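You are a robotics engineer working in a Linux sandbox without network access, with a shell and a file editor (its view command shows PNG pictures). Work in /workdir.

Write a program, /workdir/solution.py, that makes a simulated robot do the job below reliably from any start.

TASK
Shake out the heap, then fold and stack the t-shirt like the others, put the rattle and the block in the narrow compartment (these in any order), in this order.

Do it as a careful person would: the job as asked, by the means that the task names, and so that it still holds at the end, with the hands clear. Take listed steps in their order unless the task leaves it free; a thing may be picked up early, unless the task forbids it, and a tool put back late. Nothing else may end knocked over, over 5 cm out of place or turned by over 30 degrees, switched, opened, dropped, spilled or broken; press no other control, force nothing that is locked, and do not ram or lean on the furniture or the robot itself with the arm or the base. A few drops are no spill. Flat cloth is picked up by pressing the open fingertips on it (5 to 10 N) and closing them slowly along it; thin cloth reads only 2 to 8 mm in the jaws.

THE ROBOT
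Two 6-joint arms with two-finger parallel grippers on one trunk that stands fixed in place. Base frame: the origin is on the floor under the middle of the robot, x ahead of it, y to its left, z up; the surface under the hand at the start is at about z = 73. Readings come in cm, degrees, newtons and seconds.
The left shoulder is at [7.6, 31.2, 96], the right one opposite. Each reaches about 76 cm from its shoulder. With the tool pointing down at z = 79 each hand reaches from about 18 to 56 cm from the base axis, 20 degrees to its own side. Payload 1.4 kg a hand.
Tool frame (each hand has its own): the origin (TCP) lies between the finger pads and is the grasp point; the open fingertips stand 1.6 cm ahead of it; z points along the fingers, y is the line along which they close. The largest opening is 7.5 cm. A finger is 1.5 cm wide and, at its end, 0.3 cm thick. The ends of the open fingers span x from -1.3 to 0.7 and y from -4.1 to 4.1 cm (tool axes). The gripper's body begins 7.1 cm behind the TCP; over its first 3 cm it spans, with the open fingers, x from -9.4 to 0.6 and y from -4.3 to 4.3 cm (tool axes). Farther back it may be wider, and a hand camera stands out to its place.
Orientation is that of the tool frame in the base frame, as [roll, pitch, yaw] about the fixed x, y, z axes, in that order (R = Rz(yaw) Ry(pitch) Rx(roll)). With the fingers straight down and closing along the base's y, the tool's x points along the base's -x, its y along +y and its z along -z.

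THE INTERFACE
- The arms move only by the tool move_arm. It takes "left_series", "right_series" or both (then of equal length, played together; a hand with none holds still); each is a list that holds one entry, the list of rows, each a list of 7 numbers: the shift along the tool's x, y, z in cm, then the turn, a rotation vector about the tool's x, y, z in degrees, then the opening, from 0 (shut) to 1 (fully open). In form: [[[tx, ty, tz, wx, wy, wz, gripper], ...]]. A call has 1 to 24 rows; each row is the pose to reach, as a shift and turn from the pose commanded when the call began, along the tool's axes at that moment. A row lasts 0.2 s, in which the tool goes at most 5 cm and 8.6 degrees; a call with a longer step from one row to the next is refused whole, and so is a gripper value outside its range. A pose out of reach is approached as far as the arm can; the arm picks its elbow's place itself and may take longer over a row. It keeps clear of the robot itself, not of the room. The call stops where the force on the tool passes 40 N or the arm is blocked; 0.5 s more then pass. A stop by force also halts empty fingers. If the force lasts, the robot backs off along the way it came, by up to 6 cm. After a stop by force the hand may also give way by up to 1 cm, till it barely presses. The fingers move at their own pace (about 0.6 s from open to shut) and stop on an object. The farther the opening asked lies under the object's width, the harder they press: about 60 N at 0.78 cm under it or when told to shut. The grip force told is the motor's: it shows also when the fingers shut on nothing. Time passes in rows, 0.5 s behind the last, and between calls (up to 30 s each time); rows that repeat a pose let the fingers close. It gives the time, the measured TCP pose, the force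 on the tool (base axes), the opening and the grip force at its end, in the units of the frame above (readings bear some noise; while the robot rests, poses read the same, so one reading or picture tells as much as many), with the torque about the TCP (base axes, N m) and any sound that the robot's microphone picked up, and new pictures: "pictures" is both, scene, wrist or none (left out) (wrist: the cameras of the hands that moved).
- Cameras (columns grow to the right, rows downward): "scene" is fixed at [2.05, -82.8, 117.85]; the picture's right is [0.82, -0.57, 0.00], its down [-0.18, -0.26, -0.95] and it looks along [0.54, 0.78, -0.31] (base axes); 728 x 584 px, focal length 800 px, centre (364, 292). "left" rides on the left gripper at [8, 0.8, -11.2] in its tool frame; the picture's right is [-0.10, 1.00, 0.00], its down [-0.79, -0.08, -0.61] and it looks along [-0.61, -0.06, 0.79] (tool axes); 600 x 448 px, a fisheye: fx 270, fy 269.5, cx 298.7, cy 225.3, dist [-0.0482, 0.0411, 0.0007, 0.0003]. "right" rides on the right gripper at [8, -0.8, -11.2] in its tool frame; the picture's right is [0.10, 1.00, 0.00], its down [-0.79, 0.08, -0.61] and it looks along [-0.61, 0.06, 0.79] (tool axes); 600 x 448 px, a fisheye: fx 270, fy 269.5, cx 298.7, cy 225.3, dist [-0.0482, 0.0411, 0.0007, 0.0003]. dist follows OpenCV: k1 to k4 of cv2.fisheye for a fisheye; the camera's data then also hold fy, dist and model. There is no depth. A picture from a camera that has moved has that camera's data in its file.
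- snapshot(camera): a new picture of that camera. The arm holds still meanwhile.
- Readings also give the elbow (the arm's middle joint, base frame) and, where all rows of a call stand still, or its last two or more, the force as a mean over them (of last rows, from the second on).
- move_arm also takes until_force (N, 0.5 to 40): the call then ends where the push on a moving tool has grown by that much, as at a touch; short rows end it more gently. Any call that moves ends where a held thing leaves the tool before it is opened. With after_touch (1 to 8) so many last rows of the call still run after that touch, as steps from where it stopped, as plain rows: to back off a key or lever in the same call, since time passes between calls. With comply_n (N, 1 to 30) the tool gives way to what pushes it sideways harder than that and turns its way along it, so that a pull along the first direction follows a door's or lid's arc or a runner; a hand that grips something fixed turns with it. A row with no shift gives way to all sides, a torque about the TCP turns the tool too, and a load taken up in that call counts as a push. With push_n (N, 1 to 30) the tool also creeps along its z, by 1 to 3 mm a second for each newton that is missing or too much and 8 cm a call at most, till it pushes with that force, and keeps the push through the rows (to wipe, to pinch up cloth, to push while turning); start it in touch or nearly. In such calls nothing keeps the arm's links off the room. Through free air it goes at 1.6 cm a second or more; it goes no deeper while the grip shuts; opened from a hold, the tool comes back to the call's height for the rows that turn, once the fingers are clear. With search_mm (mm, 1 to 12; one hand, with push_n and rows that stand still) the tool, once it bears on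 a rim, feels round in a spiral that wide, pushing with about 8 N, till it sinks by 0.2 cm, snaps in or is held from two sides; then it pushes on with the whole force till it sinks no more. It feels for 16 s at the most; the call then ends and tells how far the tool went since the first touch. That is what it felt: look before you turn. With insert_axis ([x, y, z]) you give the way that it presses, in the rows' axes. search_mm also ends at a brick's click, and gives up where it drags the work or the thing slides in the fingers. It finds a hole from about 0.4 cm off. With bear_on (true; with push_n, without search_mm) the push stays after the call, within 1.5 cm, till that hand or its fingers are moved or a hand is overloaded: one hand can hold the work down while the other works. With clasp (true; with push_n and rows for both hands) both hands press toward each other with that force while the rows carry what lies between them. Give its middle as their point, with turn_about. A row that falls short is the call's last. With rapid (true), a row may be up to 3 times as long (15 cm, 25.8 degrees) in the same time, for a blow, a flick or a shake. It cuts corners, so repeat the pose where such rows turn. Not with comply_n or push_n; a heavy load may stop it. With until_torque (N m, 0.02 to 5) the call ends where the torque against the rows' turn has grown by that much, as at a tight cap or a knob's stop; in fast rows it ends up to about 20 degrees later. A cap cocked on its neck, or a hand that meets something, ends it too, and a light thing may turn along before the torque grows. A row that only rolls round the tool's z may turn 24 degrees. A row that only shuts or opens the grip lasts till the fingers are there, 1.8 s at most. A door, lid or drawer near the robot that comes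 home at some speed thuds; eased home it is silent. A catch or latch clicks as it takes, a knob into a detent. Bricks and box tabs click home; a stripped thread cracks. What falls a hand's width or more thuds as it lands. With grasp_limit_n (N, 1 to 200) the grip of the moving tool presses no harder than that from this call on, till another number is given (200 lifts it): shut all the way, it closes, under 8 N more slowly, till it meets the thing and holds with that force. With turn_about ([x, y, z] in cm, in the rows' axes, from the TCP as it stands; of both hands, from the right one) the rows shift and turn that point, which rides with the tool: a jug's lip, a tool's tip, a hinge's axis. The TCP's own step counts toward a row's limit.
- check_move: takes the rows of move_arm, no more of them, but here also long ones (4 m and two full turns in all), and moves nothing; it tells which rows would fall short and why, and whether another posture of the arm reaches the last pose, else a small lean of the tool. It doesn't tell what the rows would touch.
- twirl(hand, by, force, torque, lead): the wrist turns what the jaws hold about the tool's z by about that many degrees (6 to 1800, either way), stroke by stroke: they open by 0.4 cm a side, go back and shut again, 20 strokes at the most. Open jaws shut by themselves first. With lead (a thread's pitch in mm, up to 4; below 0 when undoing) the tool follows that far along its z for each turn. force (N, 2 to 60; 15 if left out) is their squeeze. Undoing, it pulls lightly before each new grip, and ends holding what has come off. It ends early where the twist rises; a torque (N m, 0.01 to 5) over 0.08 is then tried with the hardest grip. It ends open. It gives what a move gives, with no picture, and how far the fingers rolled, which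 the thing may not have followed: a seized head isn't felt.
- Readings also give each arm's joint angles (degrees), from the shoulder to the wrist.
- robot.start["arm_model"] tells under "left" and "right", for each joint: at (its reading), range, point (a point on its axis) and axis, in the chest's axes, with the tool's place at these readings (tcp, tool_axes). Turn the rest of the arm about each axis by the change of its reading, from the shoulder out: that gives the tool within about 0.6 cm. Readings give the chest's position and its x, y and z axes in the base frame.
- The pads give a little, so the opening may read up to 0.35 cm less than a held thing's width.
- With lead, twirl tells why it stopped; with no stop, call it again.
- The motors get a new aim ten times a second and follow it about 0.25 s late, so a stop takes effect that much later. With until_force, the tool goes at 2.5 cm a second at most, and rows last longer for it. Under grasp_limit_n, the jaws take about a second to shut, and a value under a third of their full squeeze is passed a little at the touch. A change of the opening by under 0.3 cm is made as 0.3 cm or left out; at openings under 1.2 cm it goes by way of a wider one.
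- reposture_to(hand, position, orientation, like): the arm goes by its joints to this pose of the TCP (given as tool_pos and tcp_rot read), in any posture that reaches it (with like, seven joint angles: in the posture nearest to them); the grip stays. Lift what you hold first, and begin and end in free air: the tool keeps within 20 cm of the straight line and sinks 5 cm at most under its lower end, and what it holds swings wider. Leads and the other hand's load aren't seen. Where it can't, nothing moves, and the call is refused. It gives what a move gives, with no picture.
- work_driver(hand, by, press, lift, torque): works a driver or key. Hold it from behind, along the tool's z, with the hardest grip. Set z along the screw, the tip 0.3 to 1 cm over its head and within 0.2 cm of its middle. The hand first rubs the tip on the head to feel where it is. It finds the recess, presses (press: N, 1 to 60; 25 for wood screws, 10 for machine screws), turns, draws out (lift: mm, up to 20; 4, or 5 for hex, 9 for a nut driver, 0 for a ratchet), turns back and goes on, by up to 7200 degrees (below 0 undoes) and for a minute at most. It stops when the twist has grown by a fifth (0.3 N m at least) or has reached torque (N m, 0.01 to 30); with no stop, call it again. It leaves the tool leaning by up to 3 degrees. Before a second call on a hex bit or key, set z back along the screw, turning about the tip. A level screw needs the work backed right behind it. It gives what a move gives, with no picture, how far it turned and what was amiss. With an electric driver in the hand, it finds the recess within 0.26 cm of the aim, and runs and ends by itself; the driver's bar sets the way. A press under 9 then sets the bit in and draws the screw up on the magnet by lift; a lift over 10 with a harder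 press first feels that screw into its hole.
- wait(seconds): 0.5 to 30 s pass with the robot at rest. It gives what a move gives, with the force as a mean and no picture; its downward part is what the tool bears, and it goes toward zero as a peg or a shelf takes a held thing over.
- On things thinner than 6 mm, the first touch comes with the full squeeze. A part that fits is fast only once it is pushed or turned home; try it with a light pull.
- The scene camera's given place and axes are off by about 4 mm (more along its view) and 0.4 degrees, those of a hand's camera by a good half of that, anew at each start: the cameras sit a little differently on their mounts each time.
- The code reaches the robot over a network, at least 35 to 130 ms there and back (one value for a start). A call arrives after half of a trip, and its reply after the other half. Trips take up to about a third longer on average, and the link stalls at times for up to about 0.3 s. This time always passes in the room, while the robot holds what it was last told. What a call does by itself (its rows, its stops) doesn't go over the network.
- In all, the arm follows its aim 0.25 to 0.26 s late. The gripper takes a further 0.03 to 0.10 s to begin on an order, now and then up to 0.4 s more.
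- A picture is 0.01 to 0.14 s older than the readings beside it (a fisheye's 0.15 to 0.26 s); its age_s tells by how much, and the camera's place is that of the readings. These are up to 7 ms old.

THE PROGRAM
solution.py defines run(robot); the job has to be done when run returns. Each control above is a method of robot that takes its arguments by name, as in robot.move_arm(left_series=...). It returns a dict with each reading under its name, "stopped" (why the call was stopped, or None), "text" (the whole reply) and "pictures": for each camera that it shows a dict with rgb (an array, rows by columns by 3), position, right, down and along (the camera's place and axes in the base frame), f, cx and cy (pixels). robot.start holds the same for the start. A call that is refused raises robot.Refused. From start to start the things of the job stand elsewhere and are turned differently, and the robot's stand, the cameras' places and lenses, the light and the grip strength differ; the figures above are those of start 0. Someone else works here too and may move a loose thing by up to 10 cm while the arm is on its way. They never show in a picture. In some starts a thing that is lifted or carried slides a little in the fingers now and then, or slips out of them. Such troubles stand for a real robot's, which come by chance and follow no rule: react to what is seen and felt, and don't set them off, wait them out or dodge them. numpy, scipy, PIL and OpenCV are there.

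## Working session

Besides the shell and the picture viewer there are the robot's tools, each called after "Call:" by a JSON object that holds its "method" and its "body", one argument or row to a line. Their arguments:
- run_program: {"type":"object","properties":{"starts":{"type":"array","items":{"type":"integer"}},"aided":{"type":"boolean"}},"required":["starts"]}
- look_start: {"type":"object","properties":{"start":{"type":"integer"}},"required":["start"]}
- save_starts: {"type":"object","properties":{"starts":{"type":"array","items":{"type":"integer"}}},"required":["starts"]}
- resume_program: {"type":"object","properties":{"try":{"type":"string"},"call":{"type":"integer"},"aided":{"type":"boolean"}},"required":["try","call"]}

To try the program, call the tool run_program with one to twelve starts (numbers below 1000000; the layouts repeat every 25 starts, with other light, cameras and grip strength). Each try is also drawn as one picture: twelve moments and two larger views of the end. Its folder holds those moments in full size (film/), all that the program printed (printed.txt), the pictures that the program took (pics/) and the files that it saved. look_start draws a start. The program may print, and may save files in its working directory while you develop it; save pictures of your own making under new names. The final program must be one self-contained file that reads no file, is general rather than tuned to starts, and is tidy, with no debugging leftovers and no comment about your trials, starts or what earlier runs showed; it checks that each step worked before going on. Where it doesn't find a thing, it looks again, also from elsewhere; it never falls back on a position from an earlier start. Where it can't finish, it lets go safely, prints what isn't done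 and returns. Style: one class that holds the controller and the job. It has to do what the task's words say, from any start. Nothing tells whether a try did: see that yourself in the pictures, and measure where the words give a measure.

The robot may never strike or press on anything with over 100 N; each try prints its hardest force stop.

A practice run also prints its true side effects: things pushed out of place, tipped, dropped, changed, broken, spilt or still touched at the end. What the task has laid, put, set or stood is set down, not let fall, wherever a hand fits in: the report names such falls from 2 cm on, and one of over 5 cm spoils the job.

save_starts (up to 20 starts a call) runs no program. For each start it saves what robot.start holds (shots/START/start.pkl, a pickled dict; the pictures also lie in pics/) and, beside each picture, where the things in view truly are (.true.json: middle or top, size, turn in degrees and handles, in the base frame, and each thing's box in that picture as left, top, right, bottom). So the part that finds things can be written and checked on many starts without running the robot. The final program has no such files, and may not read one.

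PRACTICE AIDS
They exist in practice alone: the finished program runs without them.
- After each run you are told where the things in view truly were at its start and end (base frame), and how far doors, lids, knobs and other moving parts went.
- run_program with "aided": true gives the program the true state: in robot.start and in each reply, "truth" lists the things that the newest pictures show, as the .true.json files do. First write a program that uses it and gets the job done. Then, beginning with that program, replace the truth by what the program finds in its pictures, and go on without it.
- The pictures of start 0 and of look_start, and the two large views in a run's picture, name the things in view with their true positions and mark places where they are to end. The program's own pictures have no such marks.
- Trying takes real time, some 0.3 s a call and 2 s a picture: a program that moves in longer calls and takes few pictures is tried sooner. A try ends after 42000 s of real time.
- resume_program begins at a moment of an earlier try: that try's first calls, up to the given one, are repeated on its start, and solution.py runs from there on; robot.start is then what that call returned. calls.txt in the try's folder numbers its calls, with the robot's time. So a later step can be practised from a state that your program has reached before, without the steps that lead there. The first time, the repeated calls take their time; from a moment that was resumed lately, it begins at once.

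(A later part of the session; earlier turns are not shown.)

```bash
cd /workdir/dev; wc -l s/*.py; cat s/p1.py
```

```text
  591 s/p1.py
  271 s/p2.py
  726 s/p3.py
 1588 total
"""Shake out, fold and stack a baby t-shirt, then put a rattle and a block in the tray.

Lengths are in cm and angles in degrees, in the base frame. A hand's pose is the
point between its fingertips together with the rotation matrix of its tool frame.
"""
from contextlib import suppress
from types import SimpleNamespace

import cv2
import numpy as np
from scipy.optimize import least_squares
from scipy.spatial.transform import Rotation

HANDS = ("left", "right")
SIDE = {"left": 1, "right": -1}
OTHER = {"left": "right", "right": "left"}
UP = np.array([0, 0, 1.0])
FAR = 999 * UP
DOWN = np.diag([-1.0, 1.0, -1.0])

# The robot. Points on a hand are given in tool axes, from its fingertips.
ROOT = {hand: np.array([6.0, 30.0 * SIDE[hand], 96.0]) for hand in HANDS}
JOINT_LOW = np.array([-145.0, -85, 5, -85, -84, -115])
JOINT_HIGH = np.array([145.0, 115, 170, 85, 84, 115])
FRICTION = np.array([0.12, 0.29, 0.16, 0.23, 0.2, 0.17])
TCP = np.array([0.3, 0, -1.6])
WRIST = np.array([-4.1, 0, -18.23])
FINGER_BALLS = np.array([[-2, 2.8, -5], [-2, -2.8, -5]])
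HAND_BALLS = np.array([*FINGER_BALLS, [-8.1, 2.5, -8.9], [-8.1, -2.5, -8.9], [-4.1, 3.2, -10.6], [-4.1, -3.2, -10.6],
                       [-4.1, 0, -14.1], [-4.1, 0, -18.6], [8.8, 0, -13.4]])
CAMERA_BALL = len(HAND_BALLS) - 1
BALL_RADII = np.array([1.8, 1.8, 1.3, 1.3, 2.2, 2.2, 3.2, 3.5, 1.5, 3.7, 4.5, 5, 5, 5, 5])
BEAM = (np.array([4.0, 0, 83]), np.eye(3), np.array([12.0, 44, 3]))
BEAM_OUTLINE = (BEAM[0], np.array([1.0, 0, 0]), 2 * BEAM[2])
JAWS = 7.5
NO_ROOM = 450

# The things. Flat sizes are (depth away from the robot, width).
TABLE_Z, RIM_Z, PILE_Z = 73.0, 75.6, 77.4
TABLE_SIZE = np.array([52.0, 120.0])
TRAY_SIZE = np.array([34.5, 25.0])
PILE_SIZE = np.array([19.9, 18.0])
PILE_IN_TRAY, COMPARTMENT_IN_TRAY = -4.9, 12.9
MIDDLE_Z = {"rattle": 74.6, "block": 74.9, "heap": 75.0, "pile": PILE_Z}
TOYS = ("rattle", "block")
TOY_SIZE = {"rattle": np.array([11.4, 3.8, 3.3]), "block": np.array([3.8, 3.8, 3.8])}
TOY_OPENING = {"rattle": 0.55, "block": 0.9}
TOY_IN_COMPARTMENT = {"rattle": 3.9, "block": -6.4}
HALF_SHIRT = np.array([(4.8, 0), (14.6, 0), (14.6, 8), (14.6, 16), (20, 22.8), (23, 29), (13, 35), (4.8, 38.5)])
SHIRT = np.vstack([HALF_SHIRT, HALF_SHIRT[::-1] * [-1, 1]])
COLLAR_OUTLINE = np.array([(0, 0.2), (2, 0.4), (3.5, 0.9), (4.5, 1.4), (5.5, 1.0), (7, 0.1)])
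STROKES = [SimpleNamespace(start=(-2.8, 10), end=(-5, 39), z=74.05, opens=[(-6, 34.5), (-11, 31)]),
           SimpleNamespace(start=(-2, 15), end=(21, 33.5), z=74.38, opens=[(11, 31), (17, 27)]),
           SimpleNamespace(start=(2, 21.5), end=(6.5, 38), z=74.05, opens=[(6, 34.5)]),
           SimpleNamespace(start=(0, 17), end=(-21, 33.5), z=74.38, opens=[(-16, 26)])]

# The plan view on which pictures are measured.
CELLS_PER_CM = 4
GRID = np.stack(np.meshgrid(np.arange(-40, 120, 1 / CELLS_PER_CM), np.arange(-120, 100, 1 / CELLS_PER_CM),
                            [0], indexing="ij"), -1)[:, :, 0].astype(np.float32)


def unit(v):
    return v / (np.linalg.norm(v, axis=-1, keepdims=True) + 1e-12)


def length(v):
    """Horizontal length."""
    return np.hypot(v[..., 0], v[..., 1])


def azimuth(v):
    return np.degrees(np.arctan2(v[..., 1], v[..., 0]))


def toward(angle):
    """Horizontal unit vector with this azimuth."""
    angle = np.radians(angle)
    return np.stack([np.cos(angle), np.sin(angle), 0 * angle], -1)


def left_of(v):
    return np.cross(UP, v)


def at(point, z):
    """The same point at another height."""
    return point * np.array([1, 1, 0]) + z * UP


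def wrap(angle, period=360):
    return (angle + period / 2) % period - period / 2


def turn(axes, *angles):
    """Rotation matrices for turns about fixed axes, one after the other."""
    angles = np.stack(np.broadcast_arrays(*angles), -1)
    turns = Rotation.from_euler(axes, angles.reshape(-1, len(axes)), degrees=True)
    return turns.as_matrix().reshape(*angles.shape[:-1], 3, 3)


def about(vector):
    return Rotation.from_rotvec(vector, degrees=True).as_matrix()


def rotation_vector(matrix):
    return Rotation.from_matrix(matrix).as_rotvec(degrees=True)


def tool(yaw, lean, spin=0):
    """Fingers down, spun about themselves, then leaning toward the azimuth yaw."""
    return turn("zyz", spin, -np.asarray(lean), yaw) @ DOWN


def combinations(*choices):
    return [axis.ravel() for axis in np.meshgrid(*choices, indexing="ij")]


def spot(frame, right, ahead, z=TABLE_Z):
    """A point given in a flat frame, which is a pair of origin and direction ahead."""
    origin, along = frame
    return at(origin + np.asarray(ahead)[..., None] * along - np.asarray(right)[..., None] * left_of(along), z)


def within(frame, points):
    """How far points lie to the right and ahead in a flat frame."""
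    origin, along = frame
    return (origin - points) @ left_of(along), (points - origin) @ along


def ring(middle, radius):
    return middle + radius * toward(np.arange(0, 360, 45))


def corners(middle, along, size):
    """Corners of a flat rectangle, in order round it."""
    return np.array([middle + (along * i * size[0] + left_of(along) * j * size[1]) / 2
                     for i, j in ((1, 1), (1, -1), (-1, -1), (-1, 1))])


def perimeter(polygon, count):
    """About so many points round a polygon."""
    return np.concatenate(np.linspace(polygon, np.roll(polygon, 1, 0), count // len(polygon), endpoint=False))


def outside(points, middle, along, size):
    """How far points lie outside a flat rectangle; negative inside it."""
    x = np.abs(((points - middle) * along).sum(-1)) - size[0] / 2
    y = np.abs(((points - middle) * left_of(along)).sum(-1)) - size[1] / 2
    return np.hypot(np.maximum(x, 0), np.maximum(y, 0)) + np.minimum(np.maximum(x, y), 0)


def farthest(points, direction, band=0.5):
    """The middle of a shape's outermost end in a direction."""
    direction = unit(direction)
    reach = points @ direction
    middle = points[reach > reach.max() - band].mean(0)
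    return middle + direction * (reach.max() - middle @ direction)


def strain(margins):
    """A cost that grows fast as any of the margins, in cm, runs out."""
    return np.exp(-np.array(margins) / 2).sum(0)


def hover(tips, rots):
    """Where a hand waits before a grip, with the thing in its camera's view."""
    return tips - 6 * rots[..., 2] + 4 * UP


def forward(q):
    """Pose of an ideal arm's hand, from the arm's root."""
    q2, q3, q4 = np.radians(np.cumsum(q[1:4]) - [0, 90, 180])
    out = 2 + 26.4 * np.sin(q2) + 24.5 * np.cos(q3) + 6 * np.sin(q3) - 7.4 * np.sin(q4)
    up = 26.4 * np.cos(q2) - 24.5 * np.sin(q3) + 6 * np.cos(q3) - 7.4 * np.cos(q4)
    rot = turn("yz", np.degrees(q4), q[0]) @ turn("zx", q[5], q[4]) @ DOWN
    return toward(q[0]) * out + UP * up - rot @ WRIST, rot


def inverse(tips, rots):
    """Joint angles of an ideal arm for a stack of poses, and whether the arm is long enough."""
    wrist = tips + rots @ WRIST
    yaw = np.arctan2(wrist[:, 1], wrist[:, 0])
    c, s, m = np.cos(yaw)[:, None], np.sin(yaw)[:, None], rots @ DOWN
    out, side, up = c * m[:, 0] + s * m[:, 1], c * m[:, 1] - s * m[:, 0], m[:, 2]
    pitch = np.arctan2(out[:, 2], up[:, 2])
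    roll, spin = np.arcsin(np.clip(-side[:, 2], -1, 1)), np.arctan2(side[:, 0], side[:, 1])
    r, z = length(wrist) - 2 + 7.4 * np.sin(pitch), wrist[:, 2] + 7.4 * np.cos(pitch)
    upper, lower = 26.4, np.hypot(24.5, 6)
    stretch = (r * r + z * z - upper ** 2 - lower ** 2) / (2 * upper * lower)
    bend = np.arccos(np.clip(stretch, -1, 1))
    q2 = np.arctan2(r, z) - np.arctan2(lower * np.sin(bend), upper + lower * np.cos(bend))
    q3 = bend + np.arctan2(6, 24.5)
    q = np.degrees(np.stack([yaw, q2, q3, wrap(pitch - q2 - q3 + np.pi, 2 * np.pi), roll, spin], 1))
    return q, (np.abs(stretch) < 0.945) & (length(wrist) > 11)


def sag(q):
    """How far the joints give under the arm's weight, which their readings don't show."""
    q = np.radians(q.T)
    return np.array([0 * q[0], 0.7 * np.sin(q[1]), 0 * q[2], np.sin(q[1] + q[2] + q[3]),
                     -0.6 * np.sin(q[4]), 0 * q[5]]).T


def arm_balls(tips, rots, q):
    """Middles of the balls that cover a hand and its forearm, from the arm's root."""
    out, q2 = toward(q[:, 0]), np.radians(q[:, 1:2])
    pitch = np.radians(q[:, 1:4].sum(1, keepdims=True) - 180)
    wrist = tips + rots @ WRIST
    joint = wrist + 7.4 * (np.sin(pitch) * out + np.cos(pitch) * UP)
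    motor = wrist + 5.3 * (np.cos(pitch) * out - np.sin(pitch) * UP)
    elbow = (2 + 26.4 * np.sin(q2)) * out + 26.4 * np.cos(q2) * UP
    hand = np.atleast_2d(tips)[:, None] + HAND_BALLS @ rots.transpose(0, 2, 1)
    arm = np.stack([motor, joint, (2 * joint + elbow) / 3, (joint + 2 * elbow) / 3, elbow, 0.6 * elbow], 1)
    return np.concatenate([hand, arm], 1)


def arms_gap(balls, others):
    """The least gap between two arms' balls."""
    squares = ((balls ** 2).sum(-1)[..., None] + (others ** 2).sum(-1)[..., None, :]
               - 2 * balls @ np.swapaxes(others, -1, -2))
    return (np.sqrt(np.abs(squares)) - BALL_RADII[:, None] - BALL_RADII).min((-2, -1))


def lens(picture, angle):
    """Distance from a picture's centre, in focal lengths, at which a ray at this angle (rad) lands."""
    if "dist" not in picture:
        return np.tan(np.minimum(angle, 1.4))
    return angle * np.polyval([*picture["dist"][::-1], 1], angle * angle)


def to_pixels(picture, rays):
    off = length(rays) + 1e-9
    scale = picture["f"] * lens(picture, np.arctan2(off, rays[..., 2])) / off
    return (rays[..., :2] * scale[..., None] + [picture["cx"], picture["cy"]]).astype(np.float32)


def to_rays(picture, pixels):
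    off = (pixels - np.array([picture["cx"], picture["cy"]])) / picture["f"]
    angles = np.linspace(0, 1.4, 200)
    angle = np.interp(length(off), lens(picture, angles), angles)[..., None]
    return np.concatenate([unit(off) * np.sin(angle), np.cos(angle)], -1)


def commonest(values, low, high):
    counts, edges = np.histogram(values, 60, (low, high))
    return edges[np.convolve(counts, np.hanning(9), "same").argmax():][:2].mean()


def morph(mask, operation, radius):
    disc = cv2.getStructuringElement(cv2.MORPH_ELLIPSE, (2 * radius + 1,) * 2)
    return cv2.morphologyEx(mask.astype(np.uint8), operation, disc) > 0


def outlines(mask):
    """The outlines of a mask's patches, the largest first."""
    found = cv2.findContours(mask.astype(np.uint8), cv2.RETR_EXTERNAL, cv2.CHAIN_APPROX_NONE)[0]
    return [outline[:, 0] for outline in sorted(found, key=cv2.contourArea, reverse=True)]


def filled(shape, patches):
    return cv2.drawContours(np.zeros(shape, np.uint8), patches, -1, 1, -1) > 0


def grown(seeds, mask):
    """The patches of a mask that hold a seed."""
    labels = cv2.connectedComponents(mask.astype(np.uint8))[1]
    return mask & np.isin(labels, labels[seeds & mask])


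def centroid(outline):
    """Middle and area of a flat outline."""
    moments = cv2.moments(outline[:, :2].astype(np.float32))
    area = moments["m00"] + 1e-9
    return np.array([moments["m10"] / area, moments["m01"] / area, outline[0, 2]]), area


def fit_rectangle(evidence, size, around, angles):
    """Middle and direction of the rectangle, near a point, across whose edges evidence falls off most."""
    steps = np.arange(-0.85 * max(size), 0.85 * max(size), 1 / CELLS_PER_CM)
    near = np.hypot(steps, steps[:, None]) < 0.3 * max(size)
    fits = []
    for angle in angles:
        along, across = toward(angle), toward(angle + 90)
        first = (around + steps[0] * (along + across) - GRID[0, 0]) * CELLS_PER_CM
        turned = cv2.warpAffine(evidence.astype(np.float32), np.c_[across, along, first][1::-1],
                                (len(steps),) * 2, flags=cv2.INTER_LINEAR | cv2.WARP_INVERSE_MAP)
        inner, exact, outer = (cv2.boxFilter(turned, -1, [int(side * CELLS_PER_CM) | 1 for side in size[::-1] + more],
                                             normalize=False, borderType=cv2.BORDER_CONSTANT) for more in (-6, 0, 6))
        score = cv2.GaussianBlur(2.05 * exact - inner - outer, (0, 0), 2) * near
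        i, j = np.unravel_index(score.argmax(), score.shape)
        fits.append((score[i, j], at(around, 0) + steps[i] * along + steps[j] * across, along))
    return max(fits, key=lambda fit: fit[0])[1:]


class GiftPacker:
    """The controller and the job. A step that finds it has failed raises RuntimeError."""

    def __init__(self, robot):
        self.robot = robot
        self.troubles = RuntimeError, robot.Refused
        self.reading = robot.start
        self.aim = {hand: self.read_pose(hand) for hand in HANDS}
        self.aim_in_doubt = False
        self.opening = {hand: min(1.0, self.width(hand) / JAWS) for hand in HANDS}
        self.joint_error = {hand: np.zeros(6) for hand in HANDS}
        self.root = dict(ROOT)
        self.mount = {hand: self.camera_mount(hand) for hand in HANDS}
        self.glare = dict.fromkeys(HANDS, 0.0)
        self.table = None
        self.tray = None
        self.home = None
        self.heap = None
        self.toys = {}
        self.stacked = False
        self.deviations = turn("zxy", *combinations(range(-90, 91, 15), range(-45, 46, 15), range(-98, 43, 7)))

    # ---- The arms ----

    def read_pose(self, hand):
        rot = turn("xyz", *self.reading[hand + "_tcp_rot"])
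        return self.reading[hand + "_tool_pos"] - rot @ TCP, rot

    def width(self, hand):
        return self.reading[hand + "_grip_width"]

    def joints(self, hand, measured=False):
        tip, rot = self.read_pose(hand) if measured else self.aim[hand]
        return inverse(tip - ROOT[hand], rot[None])[0][0]

    def pose(self, hand, q=None):
        """Where a hand truly is at these joint readings (by default, the commanded ones)."""
        q = self.joints(hand) if q is None else q
        tip, rot = forward(q + self.joint_error[hand] + sag(q))
        return tip + self.root[hand], rot

    def measured(self, hand):
        return self.pose(hand, self.joints(hand, measured=True))[0]

    def room(self, hand, tips, rots):
        """For a stack of true poses: joint readings, the arm's balls, and their clearance."""
        true_q, reached = inverse(tips - self.root[hand], rots)
        q = true_q - self.joint_error[hand] - sag(true_q)
        balls = self.root[hand] + arm_balls(tips - self.root[hand], rots, true_q)
        gap = balls[..., 2] - TABLE_Z - 0.5
        gap[:, CAMERA_BALL] = np.minimum(gap[:, CAMERA_BALL], np.linalg.norm(balls[:, CAMERA_BALL] - ROOT[hand], axis=1) - 11)
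        boxes = [(*BEAM, 3.8)]
        if self.table is not None:
            gap = np.minimum(gap, self.from_wall(balls) - 1.0)
        if self.tray is not None:
            axes = turn("z", azimuth(self.tray[1]))
            boxes += [(spot(self.tray, 0, 0), axes, [*TRAY_SIZE / 2, 3.5], 0.7),
                      (spot(self.tray, 0, PILE_IN_TRAY), axes, [*PILE_SIZE / 2, 4.5 + 3.5 * self.stacked], 0.7)]
        boxes += [(middle, turn("z", azimuth(along)), TOY_SIZE[name] / 2, 0.7) for name, (middle, along) in self.toys.items()]
        for middle, axes, half, margin in boxes:
            beyond = np.maximum(np.abs((balls - middle) @ axes) - half, 0)
            gap = np.minimum(gap, np.linalg.norm(beyond, axis=2) - margin)
        reached &= np.all((q >= JOINT_LOW) & (q <= JOINT_HIGH), 1)
        return q, balls, np.where(reached, (gap - BALL_RADII)[:, len(FINGER_BALLS):].min(1), -99.0)

    def from_wall(self, points):
        return (self.table[0] - points) @ self.table[1] + TABLE_SIZE[0] / 2

    def balls(self, hand):
        tip, rot = self.pose(hand)
        return self.room(hand, tip, rot[None])[1][0]

    def postures(self, hand, poses, others):
        """Joint readings and balls along poses, whose rotations may bend to stay in reach and clear."""
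        last, total, trail = self.joints(hand)[None], np.zeros(1), []
        for (tip, rot), other in zip(poses, others):
            heading = turn("z", azimuth(tip - ROOT[hand]))
            rots = heading @ self.deviations @ (heading.T @ rot)
            q, balls, gap = self.room(hand, tip, rots)
            if gap.max() < -1.5:
                raise RuntimeError(f"the {hand} arm has no room at {np.round(tip)}")
            off = 3 - np.einsum("nij,ij->n", rots, rot)
            cost = off + 100 * np.minimum(gap, 0) ** 2 + np.minimum(arms_gap(balls, other) - 4, 0) ** 2 * 5
            if len(trail) == len(poses) - 1:
                cost += 20 * off + 20 * (off > 1e-6)
            best = np.argsort(cost)[:200]
            moves = total + 4 * (np.radians(q[best, None] - last) ** 2).sum(2)
            trail.append((q[best], balls[best], moves.argmin(1)))
            last, total = q[best], moves.min(1) + cost[best]
        choice, chosen = total.argmin(), []
        for q, balls, before in reversed(trail):
            chosen.insert(0, (q[choice], balls[choice]))
            choice = before[choice]
        return [np.array(column) for column in zip(*chosen)]

    def send(self, rows, **options):
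        """Command each hand's list of poses, as they are read. Returns whether all were reached."""
        count = len(next(iter(rows.values())))
        for first in range(0, count, 24):
            series = {}
            for hand, poses in rows.items():
                tip0, rot0 = self.aim[hand]
                series[hand + "_series"] = [[
                    np.r_[rot0.T @ (tip + rot @ TCP - tip0) - TCP, rotation_vector(rot0.T @ rot),
                          self.opening[hand]].tolist() for tip, rot in poses[first:first + 24]]]
            self.reading = self.robot.move_arm(**series, **options)
            short = {key.split()[0]: str(note) for key, note in self.reading.items() if "out of reach" in key}
            cut = self.reading["stopped"] or any("short by 0.0 cm" not in note for note in short.values())
            for hand, poses in rows.items():
                (tip, rot), read = poses[first:first + 24][-1], self.read_pose(hand)
                kept = read[1] if hand in short else rot
                self.aim[hand] = read if cut else (tip + (rot - kept) @ TCP, kept)
            self.aim_in_doubt |= bool(cut or short)
            if self.reading["stopped"]:
                self.aim = {hand: self.read_pose(hand) for hand in HANDS}
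                raise RuntimeError(f"a move was stopped: {self.reading['stopped']}")
            if cut:
                return False
        return True

    def drive(self, courses, step, swivel=8.0):
        """Go through joint readings, ahead of the joints' friction, by at most step cm and swivel degrees a row."""
        courses = {hand: np.vstack([self.joints(hand), q]) for hand, q in courses.items()}
        marks = np.arange(len(next(iter(courses.values()))))
        for q in courses.values():
            q[1:-1] += FRICTION * np.tanh(q[2:] - q[1:-1])

        def poses(hand, times):
            between = np.array([np.interp(times, marks, joint) for joint in courses[hand].T]).T
            heights = np.interp(times, marks, [forward(q)[0][2] for q in courses[hand]])
            return [(ROOT[hand] + at(tip, z), rot) for (tip, rot), z in zip(map(forward, between), heights)]

        times, need = np.linspace(0, marks[-1], 6 * marks[-1] + 1), 1e-6
        for hand in courses:
            tips, rots = map(np.array, zip(*poses(hand, times)))
            swivels = rotation_vector(rots[1:] @ rots[:-1].transpose(0, 2, 1))
            need = np.maximum(need, np.linalg.norm([np.diff(tips, axis=0) / step, swivels / swivel], axis=2).max(0))
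        rows = np.r_[0, np.cumsum(need)]
        times = np.interp(np.linspace(0, rows[-1], int(np.ceil(rows[-1])) + 1)[1:], rows, times)
        if not self.send({hand: poses(hand, times) for hand in courses}):
            if swivel < 3:
                raise RuntimeError("an arm could not follow its way")
            nearest = sum(np.abs(q - self.joints(hand)).sum(1) for hand, q in courses.items()).argmin()
            self.drive({hand: q[min(nearest + 1, marks[-1]):] for hand, q in courses.items()}, step * 0.6, swivel * 0.6)

    def trace(self, stations, step=4.5):
        """Move in straight lines through stations, each a dict of the hands' true poses."""
        last = {hand: self.pose(hand) for hand in stations[0]}
        dense = {hand: [] for hand in last}
        for station in stations:
            changes = {hand: (tip - last[hand][0], rotation_vector(rot @ last[hand][1].T))
                       for hand, (tip, rot) in station.items()}
            count = 1 + int(max(np.linalg.norm([shift / 7, swivel / 25], axis=1).max()
                                for shift, swivel in changes.values()))
            for hand, (shift, swivel) in changes.items():
                dense[hand] += [(self.within_reach(hand, last[hand][0] + shift * t), about(swivel * t) @ last[hand][1])
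                                for t in np.arange(1, count + 1) / count]
            last = station
        order = sorted(dense, key=lambda hand: -max(length(tip - ROOT[hand]) for tip, _ in dense[hand]))
        others = [self.balls(OTHER[order[0]]) + FAR * (len(order) - 1)] * len(dense[order[0]])
        courses = {}
        for hand in order + order[:len(order) - 1]:
            courses[hand], others = self.postures(hand, dense[hand], others)
        self.drive(courses, step)

    def within_reach(self, hand, tip, margin=2):
        """The nearest point that the hand gets to, with a margin to the wall."""
        if self.table is not None:
            tip = tip - self.table[1] * max(0, margin - self.from_wall(tip))
        out = at(tip - self.root[hand], 0)
        return tip - unit(out) * max(0, length(out) - np.interp(tip[2], [74, 90, 105, 115], [72.5, 76, 76, 73.5]))

    def ground(self, point, radius=0):
        """Height of the table, or of the pile if that lies within a radius of the point."""
        if self.tray is None or outside(point, *self.pile(), PILE_SIZE) > radius:
            return TABLE_Z
        return PILE_Z + 3 * self.stacked

    def pile(self):
        return spot(self.tray, 0, PILE_IN_TRAY), self.tray[1]

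    def route(self, ends, lead, height):
        """Close stations between joint readings, over what lies between. With a lead, that side's hand goes first."""
        count = 3 * (1 + int((1 + abs(lead)) * max(np.abs(b - a).max() for a, b in ends.values()) / 18))
        stations = [{} for _ in range(count)]
        for hand, (a, b) in ends.items():
            start, end = self.pose(hand, a)[0], self.pose(hand, b)[0]
            clear = min(height, min(start[2], end[2]) + length(end - start))
            times = (1 + abs(lead)) * np.arange(1, count + 1) / count + min(0, lead * SIDE[hand])
            for station, t in zip(stations, np.clip(times, 0, 1)):
                tip, rot = self.pose(hand, a + (b - a) * t)
                if 0 < t < 1:
                    tip = self.within_reach(hand, at(tip, max(tip[2], clear, self.ground(tip, 12) + 5)), 8)
                station[hand] = tip, rot
        return stations

    def apart(self, station):
        """The gap between the arms at a station; a hand that it doesn't name stays where it is."""
        poses = {hand: station.get(hand) or self.pose(hand) for hand in HANDS}
        return arms_gap(*(self.room(hand, tip, rot[None])[1][0] for hand, (tip, rot) in poses.items()))

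    def travel(self, goals, height=91):
        """Go to poses in free air, joint by joint, with the timing that keeps the arms apart."""
        ends = {hand: (self.joints(hand), self.postures(hand, [goal], [self.balls(hand) + FAR])[0][0])
                for hand, goal in goals.items()}
        routes = []
        for lead in (0, 0.5, -0.5, 1, -1) if len(goals) == 2 else (0,):
            stations = self.route(ends, lead, height)
            routes.append((min(map(self.apart, stations)), stations[2::3]))
            if routes[-1][0] > min(8, self.apart({}), self.apart(stations[-1])) - 0.5:
                break
        self.trace(max(routes, key=lambda route: route[0])[1])
        if self.aim_in_doubt and any([self.regain(hand) for hand in goals]):
            self.trace([goals])

    def regain(self, hand):
        """If a free hand isn't where it was sent, as may happen after a cut move, count on from where it is."""
        (tip, rot), read = self.aim[hand], self.read_pose(hand)
        astray = np.linalg.norm(read[0] - tip) > 1 or np.linalg.norm(rotation_vector(read[1] @ rot.T)) > 2
        if astray:
            self.aim[hand] = read
        return astray

    def ease(self, hand):
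        """Back an arm away from whatever it has come too close to."""
        for _ in range(4):
            q = self.joints(hand) + np.stack(combinations(*[(0, -5, 5)] * 4, [0], [0]), 1)
            tips, rots = map(np.array, zip(*(self.pose(hand, joints) for joints in q)))
            _, balls, gap = self.room(hand, tips, rots)
            score = (np.minimum(arms_gap(balls, self.balls(OTHER[hand])), 7) + np.minimum(gap, 0.5)
                     + np.minimum(tips[:, 2] - tips[0, 2], 0) - 0.05 * np.linalg.norm(tips - tips[0], axis=1))
            if score.argmax() == 0:
                break
            self.drive({hand: q[[score.argmax()]]}, 2.5)

    def reach(self, goals):
        """Travel to goals, with a hand that has none out of the way."""
        idle = [hand for hand in HANDS
                if hand not in goals and np.linalg.norm(self.pose(hand)[0] - self.rest(hand)[0]) > 5]
        if goals or idle:
            self.travel({**goals, **{hand: self.rest(hand) for hand in idle}})

    @staticmethod
    def rest(hand):
        return ROOT[hand] + 22 * toward(25 * SIDE[hand]) + 7 * UP, tool(25 * SIDE[hand], 20)

    def shift(self, hands, *offsets, step=4.0):
        """Move hands through offsets from where they are, as far as possible without turning them."""
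        poses = {hand: self.pose(hand) for hand in hands}
        self.trace([{hand: (tip + offset, rot) for hand, (tip, rot) in poses.items()} for offset in offsets], step)

    def jaws(self, hands, opening):
        self.opening.update({hand: opening for hand in hands})
        self.send({hand: [self.aim[hand]] for hand in hands})

    def settle(self, tips):
        """Make up for the soft joints, so that the fingertips rest where they should."""
        self.trace([{hand: (self.pose(hand)[0] + np.clip(tip - self.measured(hand), -1.2, 1.2), self.pose(hand)[1])
                     for hand, tip in tips.items()}])

    def crowding(self, hand, points, rots):
        """For each rotation, a cost that rises with a twisted wrist and with lack of room at the points."""
        rooms = [self.room(hand, point, rots) for point in points]
        return 0.1 * np.abs(rooms[0][0][:, 5]) - 100 * np.minimum(np.min([gap for _, _, gap in rooms], 0), 0)

    def choose(self, options):
        """Given each hand's (points, rotations, costs), the best rotations with the arms apart, and their cost."""
        costs, rots, balls = [], [], []
        for hand, (points, candidates, cost) in options.items():
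            cost = cost + self.crowding(hand, points, candidates)
            best = np.argsort(cost)[np.unique(np.geomspace(1, max(1, np.sum(cost < 400)), 200).astype(int)) - 1]
            costs.append(cost[best])
            rots.append(candidates[best])
            balls.append([self.room(hand, point[best] if point.ndim > 1 else point, candidates[best])[1] for point in points])
        total = costs[0]
        if len(options) == 2:
            gap = np.min([arms_gap(mine[:, None], other) for mine, other in zip(*balls)], 0)
            total = costs[0][:, None] + costs[1] + 20 * np.maximum(4.5 - gap, 0) ** 2
        chosen = np.unravel_index(total.argmin(), total.shape)
        return {hand: candidates[i] for hand, candidates, i in zip(options, rots, chosen)}, total.min()

    def bent(self, hand, points, rot, hinge):
        """Options for a hand that holds cloth: near a rotation, turning about the hinge rather than twisting it."""
        heading = turn("z", azimuth(points[0] - ROOT[hand]))
        turns = heading @ self.deviations @ heading.T
        twist = np.degrees(np.arccos(np.clip(turns @ hinge @ hinge, -1, 1)))
        return points, turns @ rot, twist ** 2 / 50 + 0.3 * np.linalg.norm(rotation_vector(turns), axis=1)

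    @staticmethod
    def level(point, closing, slack, lean, outward=0 * UP):
        """Options for jaws that close level, about along the azimuth closing, with their middle outward of a point."""
        side, off, leans = combinations((90, -90), range(-slack, slack + 1, 5), range(-30, 43, 4))
        rots = tool(closing + side + off, leans)
        tips = point + rots[:, :, 1] * (rots[:, :, 1] @ outward)[:, None]
        return [tips, tips + 7.3 * UP], rots, 0.5 * np.abs(leans - lean) + 60 * (off / max(slack, 1)) ** 2
```

```bash
cd /workdir/dev; cat s/p2.py
```

```text
    # ---- Seeing ----

    def camera_mount(self, hand):
        """The place and axes of a hand's camera, in tool axes."""
        picture, (tip, rot) = self.reading["pictures"][hand], self.read_pose(hand)
        return (picture["position"] - tip) @ rot, np.array([picture[key] for key in ("right", "down", "along")]) @ rot

    def camera(self, view):
        (eye, axes), (tip, rot) = self.mount[view.hand], self.pose(view.hand, view.joints)
        return tip + rot @ eye, axes @ rot.T

    def on_plane(self, view, pixels, z):
        eye, axes = self.camera(view)
        rays = to_rays(view.picture, pixels) @ axes
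        return eye + rays * (z - eye[2]) / np.minimum(rays[..., 2:], -1e-3)

    def from_above(self, view, z, *masks):
        """Masks of a picture on the plan view, for things at height z."""
        eye, axes = self.camera(view)
        pixels = to_pixels(view.picture, (GRID + np.float32(z * UP - eye)) @ np.float32(axes.T))
        return [cv2.remap(mask.astype(np.float32), pixels, None, cv2.INTER_LINEAR) > 0.5 for mask in masks]

    def unhidden(self, view, pixels):
        """The part of a picture in which neither the hand nor the robot's beam is in the way."""
        free = np.ones(pixels.shape[:2], np.uint8)
        eye, axes = self.mount[view.hand]
        free[length(pixels - [view.picture["cx"], view.picture["cy"]]) > 290] = 0
        free[296:, 100:500] = 0
        for side in (1, -1):
            finger = np.array([[x, side * (self.width(view.hand) / 2 + y), z]
                               for xs, ys, z in (((-1.2, 1.2), (-0.3, 0.7), 0.3), ((-9.3, 1.1), (-0.3, 3), -8.7))
                               for x in xs for y in ys])
            cv2.fillConvexPoly(free, cv2.convexHull(np.int32(to_pixels(view.picture, (finger - eye) @ axes.T))), 0)
        for z in (80, 83, 86):
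            if z < self.camera(view)[0][2]:
                free[outside(self.on_plane(view, pixels, z), *BEAM_OUTLINE) < 1] = 0
        return free > 0

    def interpret(self, hand, picture):
        """Sort a picture's pixels by their colour against that of the table, which is grey."""
        view = SimpleNamespace(hand=hand, picture=picture, joints=self.joints(hand, measured=True))
        pixels = np.dstack(np.indices(picture["rgb"].shape[:2])[::-1])
        ground = self.on_plane(view, pixels, TABLE_Z)
        view.seen = self.unhidden(view, pixels)
        zone = view.seen & (length(ground) < 72 if self.table is None else outside(ground, *self.table, TABLE_SIZE) < 0)
        zone = zone if zone.sum() > 500 else view.seen
        logs = np.log(cv2.GaussianBlur(picture["rgb"].astype(np.float32), (0, 0), 1.0) + 6)
        light, red, blue = logs[..., 1], logs[..., 0] - logs[..., 1], logs[..., 2] - logs[..., 1]
        green = -0.62 * red - 0.38 * blue
        lit = zone & (light > np.percentile(light[zone], 95) - 0.9) & (logs.min(2) < np.log(250))
        grey = lit & (np.abs(green - commonest(green[lit & (red - blue < 0.3)], -0.12, 0.075)) < 0.02)
        grey = grey & (red - blue < np.percentile((red - blue)[grey], 15) + 0.06) if grey.any() else zone
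        view.glare = max(0, abs(np.exp(np.median(light[grey])) - 127) - 63)
        light, red, blue, green = (channel - np.median(channel[grey]) for channel in (light, red, blue, green))
        bright = view.seen & (light > -1.6)
        view.table = view.seen & (np.abs(red) < 0.06) & (np.abs(blue) < 0.06) & (np.abs(light + 0.15) < 0.5)
        view.warm = red - blue > 0.035
        clipped = logs[..., 1] > np.log(250)
        view.cloth = bright & ((green > 0.07) & (red < -0.02) & (blue < 0.1) | clipped & (red < -0.035))
        view.blue = bright & (blue - red > 0.45) & (blue > 0.1)
        view.red = bright & (red > 0.3) & (red + blue > 0.05)
        view.reddish = bright & (red > 0.11)
        view.wood = bright & (red > 0.08) & (blue < -0.17) & ~view.red
        view.pink = bright & (red > 0.11) & (red + blue > 0.03) & (light > -0.6)
        return view

    def look(self, hands):
        """Fresh views from resting hands; the best of a few where they are badly exposed."""
        views = {hand: [] for hand in hands}
        for _ in range(3):
            self.send({hand: [self.aim[hand]] for hand in hands}, pictures="wrist")
            for hand in hands:
                views[hand].append(self.interpret(hand, self.reading["pictures"][hand]))
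                self.glare[hand] += 0.3 * (views[hand][-1].glare - self.glare[hand])
            best = [min(views[hand], key=lambda view: view.glare) for hand in hands]
            if all(view.glare < 20 for view in best):
                break
        return best

    def viewpoint(self, hand, points):
        """The cost and pose of a hand's steepest and closest free view of a polygon."""
        points = perimeter(points, 32)
        picture, (eye, axes) = self.robot.start["pictures"][hand], self.mount[hand]
        middle = (points.max(0) + points.min(0)) / 2
        heading = azimuth(middle - ROOT[hand])
        back, height, roll, spin = combinations(range(-16, 57, 8), range(20, 57, 4), range(-24, 25, 12), range(-120, 121, 15))
        eyes = middle - back[:, None] * toward(heading) + height[:, None] * UP
        rots = turn("z", heading) @ turn("xzy", roll, spin, -np.degrees(np.arctan2(back, height))) @ DOWN @ turn("y", 16)
        tips = eyes - rots @ eye
        q, _, gap = self.room(hand, tips, rots)
        blocked = (gap < 1) | (self.from_wall(tips) < 4) | (tips[:, 2] < 88) | (q[:, 2] < 42)
        x, y = (to_pixels(picture, (points - eyes[:, None]) @ rots @ axes.T) - [picture["cx"], picture["cy"]]).T
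        spare = np.min([y + 220, 285 - np.hypot(x, y), np.clip(1.7 * np.abs(x) - 85, -47, 70) - y], (0, 1))
        cost = (np.maximum(20 - spare, 0) + 30 * np.abs(back) / height + 0.3 * height
                + 0.1 * np.abs(roll) + 0.04 * np.abs(spin) + 1e3 * blocked)
        return cost.min(), (tips[cost.argmin()], rots[cost.argmin()])

    def view_of(self, points, hands=HANDS):
        options = {hand: self.viewpoint(hand, points) for hand in hands}
        hand = min(hands, key=lambda hand: options[hand][0] + 0.7 * self.glare[hand])
        self.opening[hand] = 0.0
        self.reach({hand: options[hand][1]})
        return self.look([hand])[0]

    def survey(self, sweep=0):
        """Views over all that lies before the robot; another sweep looks from other places."""
        views = []
        self.opening = dict.fromkeys(HANDS, 0.0)
        for stop in (((10, 20), (35, 25)), ((-15, 30), (-5, 25)), ((-40, 25), (-35, 5))):
            self.travel({hand: (ROOT[hand] + 23 * toward(heading - 12 * sweep) + (12 - 4 * sweep) * UP,
                                tool(heading - 12 * sweep, lean, 25 * sweep)) for hand, (heading, lean) in zip(HANDS, stop)})
            views += self.look(HANDS)
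        return views

    def patches(self, view, mask, z, ground=None):
        """Outlines, at height z, of the patches that are wholly in view and lie on the given ground."""
        found = []
        for outline in outlines(mask)[:8]:
            patch = filled(mask.shape, [cv2.convexHull(outline)])
            ring = morph(patch, cv2.MORPH_DILATE, 7) & ~morph(patch, cv2.MORPH_DILATE, 3)
            inside = outline.min() > 1 and np.all(outline.max(0) < np.array(mask.shape[::-1]) - 2)
            whole = inside and len(outline) > 12 and view.seen[morph(patch, cv2.MORPH_DILATE, 2)].all()
            if whole and (ground is None or ground[ring].mean() > 0.35):
                found.append(self.on_plane(view, outline, z))
        return [outline for outline in found if self.table is None
                or outside(outline.mean(0), *self.table, TABLE_SIZE) < 2]

    def see_rattle(self, view, ground):
        """Middle and direction of the rattle, whose ends are two blue knobs."""
        knobs = map(centroid, self.patches(view, morph(view.blue, cv2.MORPH_CLOSE, 1), MIDDLE_Z["rattle"], ground))
        knobs = [middle for middle, area in knobs if 4 < area < 60]
        pairs = [(a, b) for i, a in enumerate(knobs) for b in knobs[:i] if 5.5 < length(a - b) < 11.5]
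        return next((((a + b) / 2, unit(a - b)) for a, b in pairs), None)

    def see_block(self, view, ground):
        """Middle and direction of the block: what its outline covers at both its foot and its top."""
        eye, z = self.camera(view)[0], MIDDLE_Z["block"]
        blurred = self.patches(view, morph(grown(view.red, view.reddish), cv2.MORPH_CLOSE, 3), z, view.table)
        for outline in blurred + self.patches(view, morph(view.red, cv2.MORPH_CLOSE, 3), z, ground):
            foot, top = (cv2.convexHull(np.float32(outline + (eye - outline) * rise / (eye[2] - z))[:, :2].copy())
                         for rise in (-1.8, 1.8))
            area, square = cv2.intersectConvexConvex(foot, top)
            if 7 < area < 30:
                _, sides, angle = cv2.minAreaRect(square)
                if max(sides) < 1.7 * min(sides):
                    rays = unit(outline - eye)
                    ray = rays.max(0) + rays.min(0)
                    return eye + ray * (z - eye[2]) / ray[2], toward(angle)
        return None

    def see_toys(self, view, ground):
        found = {"rattle": self.see_rattle(view, ground), "block": self.see_block(view, ground)}
        return {name: toy for name, toy in found.items() if toy is not None}

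    def landmarks(self, view):
        found = {name: toy[0] for name, toy in self.see_toys(view, view.table).items()}
        for name, mask in (("heap", view.cloth), ("pile", view.pink)):
            for middle, area in map(centroid, self.patches(view, morph(mask, cv2.MORPH_OPEN, 1), MIDDLE_Z[name])[:2]):
                if 180 < area < 520:
                    found[name] = middle
        return {name: middle for name, middle in found.items() if length(middle) < 110}

    def calibrate(self, views):
        """Find the joints' offsets that make all views agree on where the things lie."""
        sights = []
        for view in views:
            eye, axes = self.camera(view)
            sights.append({name: (middle, axes @ unit(middle - eye)) for name, middle in self.landmarks(view).items()})
        names = sorted({name for sight in sights for name in sight})
        guesses = [np.median([sight[name][0] for sight in sights if name in sight], 0) for name in names]
        usual = np.array([0.0, 45, 75, 60, 0, 0])
        spread = np.r_[[0.5, 0.7, 0.9, 2.7, 1.2, 2.0, 0.35, 0.3, 0.25] * 2, [20] * 2 * len(names)]

        def misfit(scaled):
            x = scaled * spread
            for hand, errors in zip(HANDS, (x[:9], x[9:18])):
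                self.joint_error[hand] = errors[:6]
                self.root[hand] = ROOT[hand] + errors[6:] + forward(usual)[0] - forward(usual + errors[:6] + sag(usual))[0]
            places = {name: guess + np.r_[shift, 0] for name, guess, shift in zip(names, guesses, x[18:].reshape(-1, 2))}
            misses = [scaled]
            for view, sight in zip(views, sights):
                eye, axes = self.camera(view)
                for name, (_, ray) in sight.items():
                    miss = np.degrees(axes @ unit(places[name] - eye) - ray) / (0.25 if name in TOYS else 0.5)
                    misses.append(miss / (1 + miss @ miss / 9) ** 0.4)
            return np.concatenate(misses)

        misfit(least_squares(misfit, np.zeros(len(spread)), ftol=1e-4, max_nfev=40).x)
        return dict(zip(names, guesses))

    def see_table(self, views, around):
        """Middle of the table and the direction of the wall behind it."""
        top = seen = 0
        for view in views:
            masks = self.from_above(view, TABLE_Z, view.table & ~view.warm | view.cloth | view.blue, view.seen)
            top, seen = top + masks[0], seen + masks[1]
        evidence = (2 * top - seen) / np.maximum(seen, 1.5)
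        rough = azimuth(fit_rectangle(evidence, TABLE_SIZE, around, range(-84, 85, 4))[1])
        return fit_rectangle(evidence, TABLE_SIZE, around, rough + np.arange(-3, 3.1, 0.5))

    def see_tray(self, views):
        """Middle of the tray and the direction of its narrow compartment, or None."""
        evidence = wood = pile = 0
        for view in views:
            body = morph(view.wood | view.pink | view.red, cv2.MORPH_OPEN, 1)
            foot, bare_foot = self.from_above(view, TABLE_Z, body, view.table)
            top, bare_top, wooden, soft = self.from_above(view, RIM_Z, body, view.table, view.wood, view.pink | view.cloth)
            evidence = evidence + 1.0 * (foot & top) - 1.0 * (bare_foot | bare_top)
            wood, pile = wood | wooden, pile | soft
        solid = morph((evidence > 0) & (outside(GRID, *self.table, TABLE_SIZE) < -0.5), cv2.MORPH_CLOSE, 3)
        body = filled(solid.shape, [cv2.convexHull(outline) for outline in outlines(solid)[:1]])
        wood, pile = GRID[body & (wood > 0)], GRID[body & (pile > 0)]
        if min(len(wood), len(pile)) < 40 * CELLS_PER_CM ** 2:
            return None
        evidence = np.where(body & (evidence >= 0), 1.0, -1.0 * (evidence < 0) * ~morph(body, cv2.MORPH_ERODE, 8))
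        rough = azimuth(wood.mean(0) - pile.mean(0))
        rough = azimuth(fit_rectangle(evidence, TRAY_SIZE, GRID[body].mean(0), rough + np.arange(-60, 61, 5))[1])
        return fit_rectangle(evidence, TRAY_SIZE, GRID[body].mean(0), rough + np.arange(-4, 4.1, 0.5))

    def see_cloth(self, area, z):
        """The points of the plan view that the shirt covers, taking its edges to lie at height z."""
        for _ in range(3):
            view = self.view_of(area)
            mask, seen = self.from_above(view, z, view.cloth, view.seen)
            parts = outlines(morph(mask & (outside(GRID, *self.table, TABLE_SIZE) < 2), cv2.MORPH_OPEN, 1))
            mask = filled(mask.shape, [part for part in parts if cv2.contourArea(part) > 0.15 * cv2.contourArea(parts[0])])
            found = mask.sum() > 120 * CELLS_PER_CM ** 2
            if found and seen[morph(mask, cv2.MORPH_DILATE, 1)].all():
                break
            area = 1.25 * (area - area.mean(0)) + at((GRID[mask] if found else area).mean(0), z)
        if not found:
            raise RuntimeError("the shirt is not in view")
        return GRID[mask].astype(float)

    def see_pile(self, view):
        """Middle and direction of the pile's top shirt, or of its place in the tray where glare hides it."""
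        expected = self.pile()
        pink, seen = self.from_above(view, PILE_Z, view.pink, view.seen)
        evidence = (2.0 * pink - seen) * (outside(GRID, *expected, PILE_SIZE) < 6)
        if np.count_nonzero(evidence > 0) < 265 * CELLS_PER_CM ** 2:
            return expected
        body = fit_rectangle(evidence, PILE_SIZE - 1, expected[0], azimuth(expected[1]) + np.arange(-8, 9, 1))
        return spot(body, 0, 0.4), body[1]

    def note_toys(self, views):
        """Remember where the toys lie on the table, each from the steepest view of it."""
        sights = [(length(toy[0] - self.camera(view)[0]), name, toy)
                  for view in views for name, toy in self.see_toys(view, view.table).items()]
        self.toys.update({name: toy for _, name, toy in sorted(sights, key=lambda sight: -sight[0])})

    def take_stock(self):
        """Calibrate the arms and find the table, the heap, the tray and the toys."""
        views = []
        for sweep in (0, 1, -1):
            views += self.survey(sweep)
            things = self.calibrate(views)
            if "heap" in things:
                self.table = self.see_table(views, things["heap"])
                self.tray = self.see_tray(views)
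                self.note_toys(views)
            if self.tray is not None and len(self.toys) == len(TOYS):
                break
        if self.tray is None:
            raise RuntimeError("the heap or the tray was not found")
        close = self.view_of(at(corners(*self.tray, TRAY_SIZE + 6), RIM_Z), ["right"])
        views += [close] + [self.view_of(ring(things["heap"], 16), [hand]) for hand in HANDS[::-1]]
        self.heap = self.calibrate(views).get("heap", things["heap"])
        self.table = self.see_table(views, self.heap)
        self.home = self.tray = self.see_tray([close]) or self.see_tray(views) or self.tray
        self.note_toys(views)
```

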